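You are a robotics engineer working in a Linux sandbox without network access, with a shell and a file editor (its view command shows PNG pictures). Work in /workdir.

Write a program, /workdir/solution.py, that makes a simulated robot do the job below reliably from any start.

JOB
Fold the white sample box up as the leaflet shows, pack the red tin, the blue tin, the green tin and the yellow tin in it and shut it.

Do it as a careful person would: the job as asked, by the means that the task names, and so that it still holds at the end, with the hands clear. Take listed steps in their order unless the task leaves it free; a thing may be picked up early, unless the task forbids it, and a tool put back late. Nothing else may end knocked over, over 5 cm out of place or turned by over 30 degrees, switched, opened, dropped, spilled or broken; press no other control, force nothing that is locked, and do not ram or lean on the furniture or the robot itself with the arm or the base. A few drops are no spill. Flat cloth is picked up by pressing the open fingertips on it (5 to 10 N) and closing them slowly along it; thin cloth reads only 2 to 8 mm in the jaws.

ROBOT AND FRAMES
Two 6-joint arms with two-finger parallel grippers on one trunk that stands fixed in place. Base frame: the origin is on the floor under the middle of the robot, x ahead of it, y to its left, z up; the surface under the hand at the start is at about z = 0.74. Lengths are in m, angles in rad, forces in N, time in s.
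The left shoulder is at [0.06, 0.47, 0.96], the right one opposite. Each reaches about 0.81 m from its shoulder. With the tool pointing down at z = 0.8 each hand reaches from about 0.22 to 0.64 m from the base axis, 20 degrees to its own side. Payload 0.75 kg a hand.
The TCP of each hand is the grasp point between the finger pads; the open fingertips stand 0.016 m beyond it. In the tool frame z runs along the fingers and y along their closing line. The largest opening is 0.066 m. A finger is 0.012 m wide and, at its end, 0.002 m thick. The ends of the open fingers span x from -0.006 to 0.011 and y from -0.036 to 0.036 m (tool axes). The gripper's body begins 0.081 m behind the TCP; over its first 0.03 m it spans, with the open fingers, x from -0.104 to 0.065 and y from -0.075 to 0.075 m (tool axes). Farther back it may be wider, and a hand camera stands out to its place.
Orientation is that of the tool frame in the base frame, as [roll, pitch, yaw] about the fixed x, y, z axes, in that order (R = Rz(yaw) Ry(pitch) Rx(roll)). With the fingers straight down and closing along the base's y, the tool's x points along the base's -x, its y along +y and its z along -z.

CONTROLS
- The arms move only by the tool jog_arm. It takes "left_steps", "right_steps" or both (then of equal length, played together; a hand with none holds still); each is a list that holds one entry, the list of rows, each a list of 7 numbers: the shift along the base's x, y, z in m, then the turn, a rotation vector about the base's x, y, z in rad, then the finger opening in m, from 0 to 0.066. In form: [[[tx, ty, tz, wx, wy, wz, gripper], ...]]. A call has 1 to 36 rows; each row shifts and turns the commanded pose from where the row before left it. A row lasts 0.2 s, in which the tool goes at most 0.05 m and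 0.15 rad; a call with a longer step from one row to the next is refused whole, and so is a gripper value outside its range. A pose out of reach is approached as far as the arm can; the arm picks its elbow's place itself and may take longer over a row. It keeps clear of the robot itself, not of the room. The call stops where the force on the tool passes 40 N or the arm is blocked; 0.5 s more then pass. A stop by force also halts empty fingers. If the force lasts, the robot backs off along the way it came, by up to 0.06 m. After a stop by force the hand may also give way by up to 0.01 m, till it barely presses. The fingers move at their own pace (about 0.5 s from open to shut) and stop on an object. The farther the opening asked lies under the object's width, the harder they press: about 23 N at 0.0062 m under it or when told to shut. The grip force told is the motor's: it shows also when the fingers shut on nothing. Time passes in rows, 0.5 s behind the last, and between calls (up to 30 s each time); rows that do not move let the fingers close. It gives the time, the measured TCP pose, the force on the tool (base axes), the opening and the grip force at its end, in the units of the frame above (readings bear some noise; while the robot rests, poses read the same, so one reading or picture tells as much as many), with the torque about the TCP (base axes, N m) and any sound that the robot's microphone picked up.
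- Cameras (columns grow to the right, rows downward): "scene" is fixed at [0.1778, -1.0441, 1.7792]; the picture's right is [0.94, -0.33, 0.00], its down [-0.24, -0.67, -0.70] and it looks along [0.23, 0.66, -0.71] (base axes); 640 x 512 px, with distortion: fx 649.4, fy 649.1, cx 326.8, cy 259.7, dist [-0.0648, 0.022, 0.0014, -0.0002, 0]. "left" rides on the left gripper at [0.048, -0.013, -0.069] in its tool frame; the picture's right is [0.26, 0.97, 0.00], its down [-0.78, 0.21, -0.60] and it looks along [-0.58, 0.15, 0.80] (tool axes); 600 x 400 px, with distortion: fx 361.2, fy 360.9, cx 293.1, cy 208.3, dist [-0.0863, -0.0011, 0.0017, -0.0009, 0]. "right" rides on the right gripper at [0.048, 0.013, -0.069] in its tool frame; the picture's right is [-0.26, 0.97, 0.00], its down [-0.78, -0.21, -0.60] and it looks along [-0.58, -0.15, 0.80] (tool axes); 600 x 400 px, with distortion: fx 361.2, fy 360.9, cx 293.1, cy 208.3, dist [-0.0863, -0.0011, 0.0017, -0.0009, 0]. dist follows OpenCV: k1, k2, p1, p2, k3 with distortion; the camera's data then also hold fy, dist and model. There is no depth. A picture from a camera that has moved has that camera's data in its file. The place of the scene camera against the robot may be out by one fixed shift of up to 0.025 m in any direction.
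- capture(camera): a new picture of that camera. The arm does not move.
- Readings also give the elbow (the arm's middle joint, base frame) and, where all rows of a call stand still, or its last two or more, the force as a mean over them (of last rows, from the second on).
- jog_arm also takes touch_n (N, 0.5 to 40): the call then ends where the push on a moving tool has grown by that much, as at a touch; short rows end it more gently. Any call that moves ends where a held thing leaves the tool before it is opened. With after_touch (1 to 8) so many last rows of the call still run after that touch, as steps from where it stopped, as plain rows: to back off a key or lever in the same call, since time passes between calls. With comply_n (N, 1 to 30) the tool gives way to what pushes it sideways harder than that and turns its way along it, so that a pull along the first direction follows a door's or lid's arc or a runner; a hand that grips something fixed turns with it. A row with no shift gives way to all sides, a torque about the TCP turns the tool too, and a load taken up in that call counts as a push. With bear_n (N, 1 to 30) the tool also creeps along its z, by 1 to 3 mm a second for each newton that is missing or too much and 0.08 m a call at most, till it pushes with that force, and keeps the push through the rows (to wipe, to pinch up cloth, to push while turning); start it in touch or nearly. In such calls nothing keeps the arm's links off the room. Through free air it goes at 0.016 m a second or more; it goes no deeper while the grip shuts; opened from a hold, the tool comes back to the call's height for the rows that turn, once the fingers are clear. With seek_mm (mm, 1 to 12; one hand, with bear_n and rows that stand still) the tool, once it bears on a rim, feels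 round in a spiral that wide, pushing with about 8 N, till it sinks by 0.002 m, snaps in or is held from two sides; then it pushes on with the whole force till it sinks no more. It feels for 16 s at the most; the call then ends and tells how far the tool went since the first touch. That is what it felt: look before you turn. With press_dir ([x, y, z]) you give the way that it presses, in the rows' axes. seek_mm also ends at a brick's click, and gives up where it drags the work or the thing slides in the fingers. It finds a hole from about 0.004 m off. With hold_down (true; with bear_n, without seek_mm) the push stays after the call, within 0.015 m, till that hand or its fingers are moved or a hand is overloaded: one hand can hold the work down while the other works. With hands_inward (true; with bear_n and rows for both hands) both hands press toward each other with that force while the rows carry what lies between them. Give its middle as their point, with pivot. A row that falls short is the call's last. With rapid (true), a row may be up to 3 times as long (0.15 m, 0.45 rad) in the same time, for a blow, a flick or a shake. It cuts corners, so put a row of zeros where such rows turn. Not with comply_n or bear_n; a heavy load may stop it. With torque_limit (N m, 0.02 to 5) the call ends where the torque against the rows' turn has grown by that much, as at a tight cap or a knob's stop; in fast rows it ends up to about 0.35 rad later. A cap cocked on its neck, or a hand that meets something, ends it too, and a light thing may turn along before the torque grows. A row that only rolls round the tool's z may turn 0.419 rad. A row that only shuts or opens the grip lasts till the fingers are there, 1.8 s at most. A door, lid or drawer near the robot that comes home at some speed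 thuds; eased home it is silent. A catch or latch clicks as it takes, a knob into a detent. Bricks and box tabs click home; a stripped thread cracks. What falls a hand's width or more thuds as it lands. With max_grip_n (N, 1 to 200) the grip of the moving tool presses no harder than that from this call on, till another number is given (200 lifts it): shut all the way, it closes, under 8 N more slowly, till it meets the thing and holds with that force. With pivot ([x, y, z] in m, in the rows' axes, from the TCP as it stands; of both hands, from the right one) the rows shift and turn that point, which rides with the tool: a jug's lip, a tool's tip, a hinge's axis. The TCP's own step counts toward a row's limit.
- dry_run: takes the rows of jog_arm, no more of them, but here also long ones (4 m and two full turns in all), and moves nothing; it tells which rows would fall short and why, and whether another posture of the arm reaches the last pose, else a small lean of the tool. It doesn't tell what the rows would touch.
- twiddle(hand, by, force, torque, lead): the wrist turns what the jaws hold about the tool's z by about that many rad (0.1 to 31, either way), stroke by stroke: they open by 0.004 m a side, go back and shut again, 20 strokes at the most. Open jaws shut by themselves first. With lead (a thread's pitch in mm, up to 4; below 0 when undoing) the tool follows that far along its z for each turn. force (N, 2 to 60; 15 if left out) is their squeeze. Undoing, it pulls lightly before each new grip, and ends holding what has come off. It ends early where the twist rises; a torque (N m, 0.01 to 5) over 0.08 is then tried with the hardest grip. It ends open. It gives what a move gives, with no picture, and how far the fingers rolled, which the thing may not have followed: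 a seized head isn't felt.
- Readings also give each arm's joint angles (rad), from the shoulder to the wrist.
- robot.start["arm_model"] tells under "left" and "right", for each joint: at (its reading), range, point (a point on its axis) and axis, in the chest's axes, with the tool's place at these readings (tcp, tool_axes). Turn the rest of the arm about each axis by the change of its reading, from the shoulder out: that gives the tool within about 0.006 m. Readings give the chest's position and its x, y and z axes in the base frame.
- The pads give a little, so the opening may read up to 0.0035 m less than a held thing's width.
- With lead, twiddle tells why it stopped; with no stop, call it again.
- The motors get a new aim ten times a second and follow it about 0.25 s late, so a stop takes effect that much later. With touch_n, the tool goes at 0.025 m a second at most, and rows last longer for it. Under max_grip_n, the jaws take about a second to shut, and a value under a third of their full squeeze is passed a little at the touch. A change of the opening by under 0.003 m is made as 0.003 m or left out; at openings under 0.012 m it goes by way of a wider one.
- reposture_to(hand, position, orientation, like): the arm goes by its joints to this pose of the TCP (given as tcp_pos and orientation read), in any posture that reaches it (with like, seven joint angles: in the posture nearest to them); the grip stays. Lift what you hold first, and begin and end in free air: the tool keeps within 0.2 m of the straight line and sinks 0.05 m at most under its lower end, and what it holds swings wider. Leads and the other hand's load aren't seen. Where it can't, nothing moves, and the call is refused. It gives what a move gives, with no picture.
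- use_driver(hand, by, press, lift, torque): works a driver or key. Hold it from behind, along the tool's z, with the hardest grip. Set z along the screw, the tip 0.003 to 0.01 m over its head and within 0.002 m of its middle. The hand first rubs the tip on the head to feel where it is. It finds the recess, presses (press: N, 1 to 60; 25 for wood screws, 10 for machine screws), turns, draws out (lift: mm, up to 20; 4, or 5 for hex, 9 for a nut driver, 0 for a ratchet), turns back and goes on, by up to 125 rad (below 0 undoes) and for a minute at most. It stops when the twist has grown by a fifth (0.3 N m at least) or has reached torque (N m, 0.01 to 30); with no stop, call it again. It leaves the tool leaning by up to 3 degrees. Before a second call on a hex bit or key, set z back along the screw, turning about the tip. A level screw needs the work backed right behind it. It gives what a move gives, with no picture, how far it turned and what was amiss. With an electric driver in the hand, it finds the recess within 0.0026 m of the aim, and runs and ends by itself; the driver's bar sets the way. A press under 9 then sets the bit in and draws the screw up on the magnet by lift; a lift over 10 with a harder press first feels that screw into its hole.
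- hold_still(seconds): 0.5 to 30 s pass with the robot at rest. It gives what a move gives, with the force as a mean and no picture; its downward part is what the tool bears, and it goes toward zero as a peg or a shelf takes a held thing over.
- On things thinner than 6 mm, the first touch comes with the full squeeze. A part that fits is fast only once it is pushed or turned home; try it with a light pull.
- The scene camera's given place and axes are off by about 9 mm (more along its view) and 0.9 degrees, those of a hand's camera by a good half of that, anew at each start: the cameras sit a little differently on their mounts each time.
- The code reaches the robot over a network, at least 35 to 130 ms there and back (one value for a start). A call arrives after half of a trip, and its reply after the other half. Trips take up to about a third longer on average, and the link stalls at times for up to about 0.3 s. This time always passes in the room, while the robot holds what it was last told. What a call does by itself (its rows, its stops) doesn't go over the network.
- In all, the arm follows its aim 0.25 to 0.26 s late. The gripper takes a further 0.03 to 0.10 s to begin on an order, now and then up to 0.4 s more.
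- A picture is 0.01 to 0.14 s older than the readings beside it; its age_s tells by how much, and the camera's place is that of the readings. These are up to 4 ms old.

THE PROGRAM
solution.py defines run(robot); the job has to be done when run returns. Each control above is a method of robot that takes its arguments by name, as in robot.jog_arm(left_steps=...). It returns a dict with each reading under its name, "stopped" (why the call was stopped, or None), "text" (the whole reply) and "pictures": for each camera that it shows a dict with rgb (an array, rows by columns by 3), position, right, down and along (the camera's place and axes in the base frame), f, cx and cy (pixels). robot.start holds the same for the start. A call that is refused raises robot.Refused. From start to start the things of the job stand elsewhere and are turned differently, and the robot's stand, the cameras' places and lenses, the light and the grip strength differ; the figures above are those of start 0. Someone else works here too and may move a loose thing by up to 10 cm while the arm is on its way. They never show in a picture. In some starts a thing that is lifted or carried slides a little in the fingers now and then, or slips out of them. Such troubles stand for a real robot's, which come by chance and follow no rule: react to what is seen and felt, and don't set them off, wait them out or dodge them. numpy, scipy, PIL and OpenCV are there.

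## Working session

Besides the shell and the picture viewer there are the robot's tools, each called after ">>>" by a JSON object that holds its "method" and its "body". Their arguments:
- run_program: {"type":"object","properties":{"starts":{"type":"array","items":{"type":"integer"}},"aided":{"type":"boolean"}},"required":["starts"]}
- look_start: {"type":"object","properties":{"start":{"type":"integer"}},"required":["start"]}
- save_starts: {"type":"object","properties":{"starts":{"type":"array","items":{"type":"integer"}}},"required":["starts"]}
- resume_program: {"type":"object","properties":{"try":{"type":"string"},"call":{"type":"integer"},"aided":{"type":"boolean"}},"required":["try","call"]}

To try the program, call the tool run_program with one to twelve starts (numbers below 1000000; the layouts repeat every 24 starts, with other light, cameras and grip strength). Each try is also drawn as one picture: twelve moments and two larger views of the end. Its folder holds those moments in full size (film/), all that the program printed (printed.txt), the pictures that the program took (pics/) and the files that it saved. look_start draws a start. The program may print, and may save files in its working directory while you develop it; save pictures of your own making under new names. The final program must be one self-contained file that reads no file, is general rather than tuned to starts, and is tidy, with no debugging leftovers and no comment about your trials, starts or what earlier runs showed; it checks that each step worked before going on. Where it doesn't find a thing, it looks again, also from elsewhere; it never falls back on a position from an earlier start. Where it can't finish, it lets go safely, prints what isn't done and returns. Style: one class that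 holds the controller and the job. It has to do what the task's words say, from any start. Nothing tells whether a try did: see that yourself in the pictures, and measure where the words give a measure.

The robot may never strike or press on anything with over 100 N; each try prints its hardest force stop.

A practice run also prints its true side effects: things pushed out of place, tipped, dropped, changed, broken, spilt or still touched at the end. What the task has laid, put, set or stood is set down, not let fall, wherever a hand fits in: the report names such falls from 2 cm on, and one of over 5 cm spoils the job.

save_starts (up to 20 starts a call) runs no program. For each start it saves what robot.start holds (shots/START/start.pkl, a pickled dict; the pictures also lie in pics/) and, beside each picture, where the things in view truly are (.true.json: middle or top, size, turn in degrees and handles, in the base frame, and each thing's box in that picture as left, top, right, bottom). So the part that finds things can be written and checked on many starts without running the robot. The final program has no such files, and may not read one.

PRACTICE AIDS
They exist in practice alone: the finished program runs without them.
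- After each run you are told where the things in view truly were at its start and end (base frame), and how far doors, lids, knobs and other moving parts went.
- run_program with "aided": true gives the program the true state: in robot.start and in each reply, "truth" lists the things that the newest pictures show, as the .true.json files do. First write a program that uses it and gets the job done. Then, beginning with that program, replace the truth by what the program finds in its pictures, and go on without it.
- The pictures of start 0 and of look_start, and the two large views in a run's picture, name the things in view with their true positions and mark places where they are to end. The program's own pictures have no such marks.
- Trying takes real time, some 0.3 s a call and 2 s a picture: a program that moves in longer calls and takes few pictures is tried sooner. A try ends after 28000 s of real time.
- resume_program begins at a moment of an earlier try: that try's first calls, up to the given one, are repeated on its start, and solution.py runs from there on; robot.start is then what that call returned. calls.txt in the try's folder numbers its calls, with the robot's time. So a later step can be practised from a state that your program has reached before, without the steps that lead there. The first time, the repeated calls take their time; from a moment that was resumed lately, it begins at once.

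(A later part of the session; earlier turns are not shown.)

```bash
cd /workdir && ls && ls dev && wc -l dev/*.py
```

```text
dev
pics
runs
shots
solution.py
start0
v
a1.py
a2.py
a3.py
a4.py
a5.py
a6.py
a7.py
a8.py
base.py
build.py
core.py
devtail.py
e1.py
e2.py
e3.py
fake.py
fits.pkl
fold.py
job.py
kin.py
lab.py
model.py
n.sh
plan.py
see.py
show.py
t1.py
t2.py
vis.py
x1.py
x2.py
x3.py
x4.py
x5.py
x6.py
x7.py
x8.py
x9.py
xlib.py
    17 dev/a1.py
    21 dev/a2.py
    32 dev/a3.py
    51 dev/a4.py
    28 dev/a5.py
    18 dev/a6.py
    27 dev/a7.py
     9 dev/a8.py
    79 dev/base.py
    12 dev/build.py
   263 dev/core.py
   104 dev/devtail.py
    29 dev/e1.py
    20 dev/e2.py
    30 dev/e3.py
    32 dev/fake.py
   130 dev/fold.py
    66 dev/job.py
    14 dev/kin.py
    18 dev/lab.py
    70 dev/model.py
   140 dev/plan.py
   312 dev/see.py
     7 dev/show.py
    27 dev/t1.py
    21 dev/t2.py
    27 dev/vis.py
    12 dev/x1.py
    30 dev/x2.py
    15 dev/x3.py
    10 dev/x4.py
     6 dev/x5.py
    17 dev/x6.py
    35 dev/x7.py
    22 dev/x8.py
    11 dev/x9.py
    57 dev/xlib.py
  1819 total
```

```bash
cd /workdir && cat dev/core.py dev/plan.py
```

```text
"""Folds the white sample box, packs the four tins in it and shuts it."""
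import itertools

import cv2
import numpy as np
from scipy.optimize import least_squares
from scipy.spatial.transform import Rotation

HANDS = ("left", "right")
OTHER = {"left": "right", "right": "left"}
SIDE = {"left": 1, "right": -1}
X, Y, Z = np.eye(3)
TABLE = 0.74
OPEN = 0.066

# The arm: links, joint ranges, the hand camera's mount and the middle of the fingertips (tool axes).
SHOULDER = {hand: np.array([0.06, 0.47 * SIDE[hand], 0.96]) for hand in HANDS}
UPPER_ARM = np.array([0.05955, 0.0, 0.3])
FOREARM = 0.3
WRIST_TO_TCP = 0.19974
JOINT_LOW = np.array([-3.0, -1.7, 0.27, -2.9, 0.25, -3.0])
JOINT_HIGH = np.array([3.0, 1.21, 3.0, 2.9, 2.17, 3.0])
SOFTNESS = np.array([0.37, 0.31, 0.16, 0.7, 0.7, 0.5])  # degrees per N m
CAMERA_PLACE = {hand: np.array([0.0477, -0.0126 * SIDE[hand], -0.0692]) for hand in HANDS}
CAMERA_TURN = {"left": np.radians([-31.15, -23.98, 72.48]), "right": np.radians([-25.67, -33.36, 100.85])}
TIP = np.array([0.004, 0.0, 0.0151])
# The hand's body as blocks (middle, half size) from the fingertips: rail, camera bar and wrist.
BODY = np.array([[[-0.002, 0, -0.105], [0.018, 0.072, 0.017]],
                 [[-0.025, 0, -0.122], [0.087, 0.024, 0.03]],
                 [[-0.004, 0, -0.185], [0.033, 0.036, 0.065]]])
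# Spread of an arm's unknowns: joint zeros, its foot's shift and lean, its camera's shift and turn.
ARM_SPREAD = np.r_[[0.03] * 6, [0.005] * 3, [0.004] * 2, [0.006] * 3, [0.008] * 3]

# The blank in mm, as it lies flat: x runs to its right side, y to the lid. Each panel has a parent,
# a point on its crease, the crease's axis and the right half (or right one of a pair) of its outline.
CARD = 0.003
BLANK = (
    ("floor", None, (0, 0), (1, 0), [(91.5, -81.5), (91.5, 81.5)]),
    ("side*", "floor", (91.5, 0), (0, -1), [(91.5, -78.3), (130.8, -78.3), (130.8, 78.3), (91.5, 78.3)]),
    ("front ear*", "side*", (0, -78.3), (-1, 0),
     [(94.7, -127.5), (118.6, -127.5), (128.9, -108.5), (128.9, -78.3), (94.7, -78.3)]),
    ("back ear*", "side*", (0, 78.3), (1, 0), [(94.5, 78.3), (128.5, 78.3), (128.5, 104), (118.4, 124), (94.5, 124)]),
    ("front", "floor", (0, -81.5), (-1, 0), [(91.5, -120.5), (91.5, -81.5)]),
    ("rim", "front", (0, -120.5), (-1, 0), [(87.3, -127.5), (87.3, -120.5)]),
    ("inner", "rim", (0, -127.5), (-1, 0), [(85, -163), (87.3, -127.5)]),
    ("back", "floor", (0, 81.5), (1, 0), [(91.5, 81.5), (91.5, 120.5)]),
    ("lid", "back", (0, 120.5), (1, 0), [(87.2, 120.5), (87.2, 271)]),
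    ("wing*", "lid", (87.2, 0), (0, -1),
     [(87.2, 126), (94.5, 128.2), (101.5, 134), (109, 144), (117.3, 160), (117.3, 253), (87.2, 265)]),
    ("flap", "lid", (0, 271), (1, 0), [(81, 271), (71, 300.5)]),
)
TAB = [(33, -163), (34, -166), (65, -166), (66, -163)]
SLOT = [(32, -72.5), (68, -72.5), (68, -76.5), (32, -76.5)]


class Unfinished(Exception):
    """A step could not be done."""


class BoxPacker:
    """The controller and the job."""

    def __init__(self, robot):
        self.robot = robot
        self.reading = robot.start
        self.calibration = {hand: np.zeros(len(ARM_SPREAD)) for hand in HANDS}
        self.aim = {hand: self.joints(hand) for hand in HANDS}
        self.goal = {hand: self.joints(hand) for hand in HANDS}
        self.way = {hand: np.ones(6) for hand in HANDS}
        self.trim = {hand: np.zeros((2, 6)) for hand in HANDS}
        self.grip = {hand: OPEN for hand in HANDS}
        self.force = {hand: np.zeros(3) for hand in HANDS}
        self.build_blank()
        self.box_place = np.array([0.0, 0.0, TABLE + CARD / 2])
        self.box_axes = np.eye(3)
        self.fold = np.zeros(len(self.names))

    # ------------------------------------------------------------------ kinematics

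    @staticmethod
    def turn(vector):
        """Matrix of a rotation vector."""
        x, y, z = vector
        angle = np.sqrt(x * x + y * y + z * z) + 1e-12
        cross = np.array([[0, -z, y], [z, 0, -x], [-y, x, 0]]) / angle
        return np.eye(3) + np.sin(angle) * cross + (1 - np.cos(angle)) * cross @ cross

    @staticmethod
    def turn_vector(matrix):
        return Rotation.from_matrix(matrix).as_rotvec()

    @staticmethod
    def unit(vector):
        return np.asarray(vector, float) / (np.linalg.norm(vector, axis=-1, keepdims=True) + 1e-12)

    def pointing(self, azimuth, tilt, roll=0.0):
        """Tool axes with the fingers tilted from straight down toward an azimuth (degrees)."""
        azimuth, tilt, roll = np.radians([azimuth, tilt, roll])
        return self.turn(Z * azimuth) @ self.turn(Y * (np.pi - tilt)) @ self.turn(Z * roll)

    def tool_axes(self, along, closing):
        """Tool axes with the fingers along one way and closing as nearly as can be along another."""
        across = self.unit(np.cross(closing, along))
        return np.column_stack([across, np.cross(self.unit(along), across), self.unit(along)])

    def links(self, hand, q):
        """Elbow, wrist, TCP, tool axes and joint axes for the joint angles q."""
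        frames = [np.eye(3)]
        for axis, angle in zip((Z, Y, Y, Z, Y, Z), q):
            frames.append(frames[-1] @ self.turn(axis * angle))
        elbow = SHOULDER[hand] + frames[2] @ UPPER_ARM
        wrist = elbow + frames[3][:, 2] * FOREARM
        axes = np.array([frame[:, column] for frame, column in zip(frames, (2, 1, 1, 2, 1, 2))])
        return elbow, wrist, wrist + frames[6][:, 2] * WRIST_TO_TCP, frames[6], axes

    def solve(self, hand, tcp, axes):
        """Joint angles for a TCP pose; out of reach, the elbow's angle lies under its range."""
        wrist = tcp - WRIST_TO_TCP * axes[:, 2] - SHOULDER[hand]
        upper, crank = np.linalg.norm(UPPER_ARM), np.arctan2(UPPER_ARM[0], UPPER_ARM[2])
        cosine = (wrist @ wrist - upper ** 2 - FOREARM ** 2) / (2 * upper * FOREARM)
        bend = np.arccos(np.clip(cosine, -1, 1))
        waist = np.arctan2(wrist[1], wrist[0])
        shoulder = (np.arctan2(np.hypot(*wrist[:2]), wrist[2]) - crank
                    - np.arctan2(FOREARM * np.sin(bend), upper + FOREARM * np.cos(bend)))
        rest = (self.turn(Z * waist) @ self.turn(Y * (shoulder + bend + crank))).T @ axes
        return np.array([waist, shoulder, bend + crank - max(cosine - 1, 0), np.arctan2(rest[1, 2], rest[0, 2]),
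                         np.arccos(np.clip(rest[2, 2], -1, 1)), np.arctan2(rest[2, 1], -rest[2, 0])])

    def joints(self, hand):
        """Joint angles as read; the TCP reading tells them more finely than the encoders do."""
        axes = Rotation.from_euler("xyz", self.reading[hand + "_orientation"]).as_matrix()
        return self.solve(hand, np.array(self.reading[hand + "_tcp_pos"]), axes)

    def tip(self, hand, q=None, calibration=None):
        """True place and axes of the fingertips for read joint angles."""
        c = self.calibration[hand] if calibration is None else calibration
        _, _, tcp, axes, _ = self.links(hand, (self.joints(hand) if q is None else q) + c[:6])
        lean = self.turn([c[9], c[10], 0])
        return SHOULDER[hand] + c[6:9] + lean @ (tcp + axes @ TIP - SHOULDER[hand]), lean @ axes

    def joints_for(self, hand, place, axes):
        """The joint readings at which the fingertips truly have this pose."""
        c = self.calibration[hand]
        back = self.turn([c[9], c[10], 0]).T
        tcp = SHOULDER[hand] + back @ (place - axes @ TIP - SHOULDER[hand] - c[6:9])
        return self.solve(hand, tcp, back @ axes) - c[:6]

    def camera(self, hand, q=None, calibration=None):
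        """True place and axes (right, down, along) of a hand's camera."""
        c = self.calibration[hand] if calibration is None else calibration
        place, axes = self.tip(hand, q, c)
        return (place + axes @ (CAMERA_PLACE[hand] + c[11:14] - TIP),
                axes @ self.turn(c[14:17]) @ self.turn(CAMERA_TURN[hand]))

    @staticmethod
    def joint_room(q):
        """How far the joints are from the ends of their ranges; negative beyond them."""
        return min(np.min(q - JOINT_LOW), np.min(JOINT_HIGH - q))

    # ------------------------------------------------------------------ motion

    def call(self, name, **arguments):
        reply = getattr(self.robot, name)(**arguments)
        if "left_tcp_pos" in reply:
            self.reading = reply
        return reply

    def lead(self, hand, q, way):
        """How far the joints' aims must lead them against weight and friction, and to bear on things."""
        elbow, wrist, tcp, axes, joint_axes = self.links(hand, q)
        shoulder = SHOULDER[hand]
        pivots = np.array([shoulder, shoulder, elbow, wrist, wrist, wrist])
        load = np.zeros(6)
        for mass, place, bearers in ((0.79, shoulder + 0.85 * (elbow - shoulder), 2),
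                                     (0.73, elbow + 0.62 * (wrist - elbow), 3),
                                     (0.71, wrist + axes @ [-0.02, 0, 0.1], 6)):
            arm = place - pivots
            load[:bearers] += 9.81 * mass * (arm[:, 0] * joint_axes[:, 1] - arm[:, 1] * joint_axes[:, 0])[:bearers]
        sag = load * [0, 0.19, 0.09, 0.7, 0.7, 0.5]
        sag -= np.cross(joint_axes, tcp + axes @ TIP - pivots) @ self.force[hand] * SOFTNESS
        friction = np.abs(load) * [0, 0.10, 0, 0, 0, 0] + [0.17, 0.25, 0.4, 0.15, 0.25, 0.2]
        return np.radians(way * friction - sag) + np.where(way > 0, self.trim[hand][1], self.trim[hand][0])

    def drive(self, tracks, rest=0, **options):
        """Plays tracks of (joint angles, opening, force), one row each, with sag and friction allowed for."""
        count = max(len(track) for track in tracks.values())
        aims = {}
        for hand, track in tracks.items():
            aims[hand] = [(self.aim[hand], self.grip[hand])]
            extreme = self.goal[hand]
            for q, grip, self.force[hand] in track + track[-1:] * (count - len(track) + rest):
                change = (q - extreme) * self.way[hand]
                self.way[hand] = np.where(change < -0.0012, -self.way[hand], self.way[hand])
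                extreme = np.where((change > 0) | (change < -0.0012), q, extreme)
                aim = np.clip(q + self.lead(hand, q, self.way[hand]), JOINT_LOW - 0.05, JOINT_HIGH + 0.005)
                aims[hand].append((aim, grip))
            self.goal[hand], self.grip[hand] = track[-1][:2]
            self.aim[hand] = aims[hand][-1][0]
        rows = {hand: [] for hand in tracks}
        for k in range(count + rest):
            for parts in range(1, 60):
                cut = {hand: self.rows_between(hand, aims[hand][k][0], *aims[hand][k + 1], parts) for hand in tracks}
                sizes = np.linalg.norm(np.vstack(list(cut.values()))[:, :6].reshape(-1, 2, 3), axis=2)
                if np.all(sizes < [0.049, 0.148]):
                    break
            for hand in tracks:
                rows[hand] += cut[hand]
        total = len(next(iter(rows.values())))
        for first in range(0, total, 36):
            steps = {hand + "_steps": [rows[hand][first:first + 36]] for hand in tracks}
            reply = self.call("jog_arm", **steps, **options)
            if reply["stopped"] or any("out of reach" in key for key in reply):
                return False
        return True

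    def rows_between(self, hand, start, end, grip, parts):
        poses = [self.links(hand, start + (end - start) * k / parts)[2:4] for k in range(parts + 1)]
        return [[*map(float, b[0] - a[0]), *map(float, self.turn_vector(b[1] @ a[1].T)), float(grip)]
                for a, b in zip(poses, poses[1:])]

    def line(self, hand, poses, step):
        """Track along straight lines through poses of (place, axes[, opening[, force]])."""
        last, track = (*self.tip(hand, self.goal[hand]), self.grip[hand], self.force[hand]), []
        for pose in poses:
            pose = tuple(pose) + last[len(pose):]
            shift, twist, push = pose[0] - last[0], self.turn_vector(pose[1] @ last[1].T), pose[3] - last[3]
            count = int(np.max(np.linalg.norm([shift, twist, push], axis=1) / [step, min(20 * step, 0.13), 6])) + 1
            for share in np.arange(1, count + 1) / count:
                q = self.joints_for(hand, last[0] + share * shift, self.turn(share * twist) @ last[1])
                track.append((q, pose[2], last[3] + share * push))
            last = pose
        return track

    def move(self, hand, *poses, step=0.006, **options):
        """Moves the fingertips in straight lines; step is the way per row."""
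        return self.drive({hand: self.line(hand, poses, step)}, **options)

    def press(self, hand, force):
        """Changes the force with which a hand bears on what it touches."""
        return self.move(hand, (*self.tip(hand, self.goal[hand]), self.grip[hand], force))

    def swing(self, hand, stations, grip):
        """Track through joint-angle stations in free air, slowing toward the end."""
        q, track = self.goal[hand], []
        for station in stations:
            way = np.linalg.norm(self.tip(hand, station)[0] - self.tip(hand, q)[0])
            count = int(max(way / 0.035, np.abs(station - q).max() / 0.125)) + 1
            track += [(q + (station - q) * k / count, grip, 0 * Z) for k in range(1, count + 1)]
            q = station
        before = track[-2][0] if len(track) > 1 else self.goal[hand]
        return track[:-1] + [(before + (q - before) * share, grip, 0 * Z) for share in (0.6, 0.9, 1.0)]

    def settle(self, hand, tolerance=0.0012):
        """In free air: learns from what the joints fell short, and corrects till the tips are there."""
        goal = self.goal[hand]
        for _ in range(4):
            q = self.joints(hand)
            self.trim[hand][(self.way[hand] > 0).astype(int), range(6)] += 0.6 * np.clip(goal - q, -0.01, 0.01)
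            self.trim[hand] = np.clip(self.trim[hand], -0.015, 0.015)
            if np.linalg.norm(self.tip(hand, goal)[0] - self.tip(hand, q)[0]) < tolerance:
                return
            self.goal[hand] = q
            self.drive({hand: [(goal, self.grip[hand])]}, rest=1)

    # ------------------------------------------------------------------ keeping clear

    def hand_distance(self, points, pose, opening):
        """Least distances of points from a hand's fingers and from its body."""
        local = (points - pose[0]) @ pose[1]
        x, y, back = np.abs(local[:, 0]), np.abs(local[:, 1]) - opening / 2, -local[:, 2]
        fingers = np.max([-back, back - 0.09, 0.936 * (x - 0.005 - 0.377 * back), x - 0.03,
                          0.92 * (y - 0.002 - 0.42 * back), y - 0.028, -y], axis=0)
        beyond = np.abs(local[:, None] - BODY[:, 0]) - BODY[:, 1]
        body = np.linalg.norm(np.maximum(beyond, 0), axis=2) + np.minimum(beyond.max(2), 0)
        return fingers.min(), body.min()

    @staticmethod
    def hand_points(pose, opening):
        """Points spread over a hand's fingers and over its body."""
        fingers = [[a * (0.005 + 0.377 * back), b * (opening / 2 + 0.002 + 0.4 * back), -back]
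                   for back in (0, 0.02, 0.04, 0.065) for a in (-1, 1) for b in (-1, 1)]
        grid = np.stack(np.meshgrid(np.linspace(-1, 1, 5), np.linspace(-1, 1, 5), (-1, 0, 1)), -1).reshape(-1, 1, 3)
        body = (BODY[:, 0] + grid * BODY[:, 1]).reshape(-1, 3)
        return pose[0] + fingers @ pose[1].T, pose[0] + body @ pose[1].T

    def card_points(self, fold=None, skip=()):
        """Points on the box's edges and faces, but for the panels to skip."""
        origins, axes = self.panels(fold)
        keep = ~np.isin(self.card_panel, [self.names.index(name) for name in skip])
        panel = self.card_panel[keep]
        return origins[panel] + np.einsum("nij,nj->ni", axes[panel], self.card_point[keep])

    def arm_gap(self, q, grip):
        """Distance between the two arms, for joint angles and openings by hand."""
        poses = {hand: self.tip(hand, q[hand]) for hand in HANDS}
        forearms = {hand: np.linspace(*self.links(hand, q[hand])[:2], 9) for hand in HANDS}
        gaps = [np.linalg.norm(forearms["left"][:, None] - forearms["right"], axis=2).min() - 0.08]
        for hand, other in OTHER.items():
            points = np.vstack(self.hand_points(poses[other], grip[other]))
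            gaps += [*self.hand_distance(points, poses[hand], grip[hand]),
                     min(self.hand_distance(forearms[other], poses[hand], grip[hand])) - 0.04]
        return min(gaps)

    def room_gap(self, points):
        """Distance of points from the table with the low things on it, the robot's stand and the leaflet."""
        x, y, z = points.T
        return min((z - TABLE).min(), np.maximum(x - 0.178, z - 0.86).min(),
                   np.max([0.68 - x, y + 0.17, z - 1.01], axis=0).min())

    def free_gap(self, hand, q, grip, card):
        """How far a hand that is on its way stays from all else."""
        pose = self.tip(hand, q)
        other = OTHER[hand]
        return min(*self.hand_distance(card, pose, grip), self.room_gap(np.vstack(self.hand_points(pose, grip))),
                   self.arm_gap({hand: q, other: self.joints(other)}, {hand: grip, other: self.grip[other]}) - 0.005)

    def ease(self, hand, place, axes, grip, card):
        """The least room, in m, that the joints and the hand's body have at a pose for work."""
        q, other = self.joints_for(hand, place, axes), OTHER[hand]
        room = 0.15 * self.joint_room(q)
        if room < 0:
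            return room
        return min(room, self.room_gap(self.hand_points((place, axes), grip)[1]),
                   self.hand_distance(card, (place, axes), grip)[1],
                   self.arm_gap({hand: q, other: self.joints(other)}, {hand: grip, other: self.grip[other]}))

    def around(self, azimuth, tilt, roll=0, spread=(40, 15, 0)):
        """Tool axes near a wish (degrees, in the box's axes), the nearest first."""
        steps = [np.arange(-(reach // size), reach // size + 1) * size for reach, size in zip(spread, (10, 5, 15))]
        changes = sorted(itertools.product(*steps), key=lambda change: np.linalg.norm(change / np.array([10, 5, 15])))
        return [self.turn(Z * self.box_yaw()) @ self.pointing(azimuth + a, tilt + t, roll + r) for a, t, r in changes]

    def choose(self, hand, wishes, path, grip, enough=0.012):
        """The first of the wished tool axes, or its half turn, that leaves the hand room all along path(axes)."""
        card, best = self.card_points(), (0.0, None)
        for wish in wishes:
            for axes in (wish, wish * [-1, -1, 1]):
                room = np.inf
                for pose in path(axes):
                    room = min(room, self.ease(hand, *pose[:2], grip, card))
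                    if room <= best[0]:
                        break
                else:
                    best = (room, axes)
            if best[0] > enough:
                break
        if best[1] is None:
            raise Unfinished(f"the {hand} hand has no room for its work")
        return best[1]

    def route(self, hand, end, grip):
        """Joint-angle stations of a free way to the joint angles end."""
        start, card, wide = self.goal[hand], self.card_points(), max(grip, self.grip[hand])

        def raised(q, height, back):
            place, axes = self.tip(hand, q)
            place = place - back * self.unit((place - SHOULDER[hand]) * [1, 1, 0]) + max(height - place[2], 0) * Z
            return np.clip(self.joints_for(hand, place, axes), JOINT_LOW, JOINT_HIGH)

        enough = min(0.025, *(self.free_gap(hand, q, wide, card) - 0.003 for q in (start, end)))
        best = (-np.inf, None)
        for height, back in ((0.82, 0), (0.87, 0), (0.87, 0.08), (0.93, 0), (0.93, 0.16), (1.0, 0.05), (1.02, 0.2)):
            stations = [raised(start, height, 0), raised(start, height, back), raised(end, height, back),
                        raised(end, height, 0), end]
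            gap = min(self.free_gap(hand, q, wide, card) for a, b in zip([start] + stations, stations)
                      for q in np.linspace(a, b, int(np.abs((b - a) * [3, 3, 2, 1, 1, 0.7]).max() / 0.1) + 2)[1:])
            if gap > best[0]:
                best = (gap, stations)
            if gap >= enough:
                break
        if best[0] < min(enough, 0.003):
            raise Unfinished(f"no free way for the {hand} hand")
        return [b for a, b in zip([start] + best[1], best[1]) if np.abs(b - a).max() > 1e-4] or [end]

    def travel(self, hand, place, axes, grip=None):
        """Takes a hand through free air to a pose."""
        grip = self.grip[hand] if grip is None else grip
        end = self.joints_for(hand, place, axes)
        if self.joint_room(end) < -0.02:
            raise Unfinished(f"a place is out of the {hand} hand's reach")
        if not self.drive({hand: self.swing(hand, self.route(hand, end, grip), grip)}, rest=1):
            raise Unfinished(f"the {hand} hand was stopped on its way")

    def park(self, hand):
        """Lets go of the box, and takes the hand out of the other one's way."""
        if self.force[hand].any():
            self.lift_off(hand, 0.07)
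        place = np.array([0.33, 0.38 * SIDE[hand], 1.02])
        if np.linalg.norm(self.tip(hand)[0] - place) > 0.03:
            self.travel(hand, place, self.pointing(-20 * SIDE[hand], 10), OPEN)

    def clear(self):
        for hand in sorted(HANDS, key=lambda hand: (self.force[hand].any(), -SIDE[hand] * self.tip(hand)[0][1])):
            self.park(hand)

    def take_over(self, hand):
        """Sets the arm's aim to where it stands, so that the aim is known."""
        q = np.clip(self.joints(hand), JOINT_LOW, JOINT_HIGH)
        aim = q + self.lead(hand, q, np.zeros(6))
        _, _, tcp, axes, _ = self.links(hand, aim)
        self.call("reposture_to", hand=hand, position=tcp.tolist(), like=self.reading[hand + "_joint angles"],
                  orientation=Rotation.from_matrix(axes).as_euler("xyz").tolist())
        self.goal[hand], self.aim[hand] = q, aim
```

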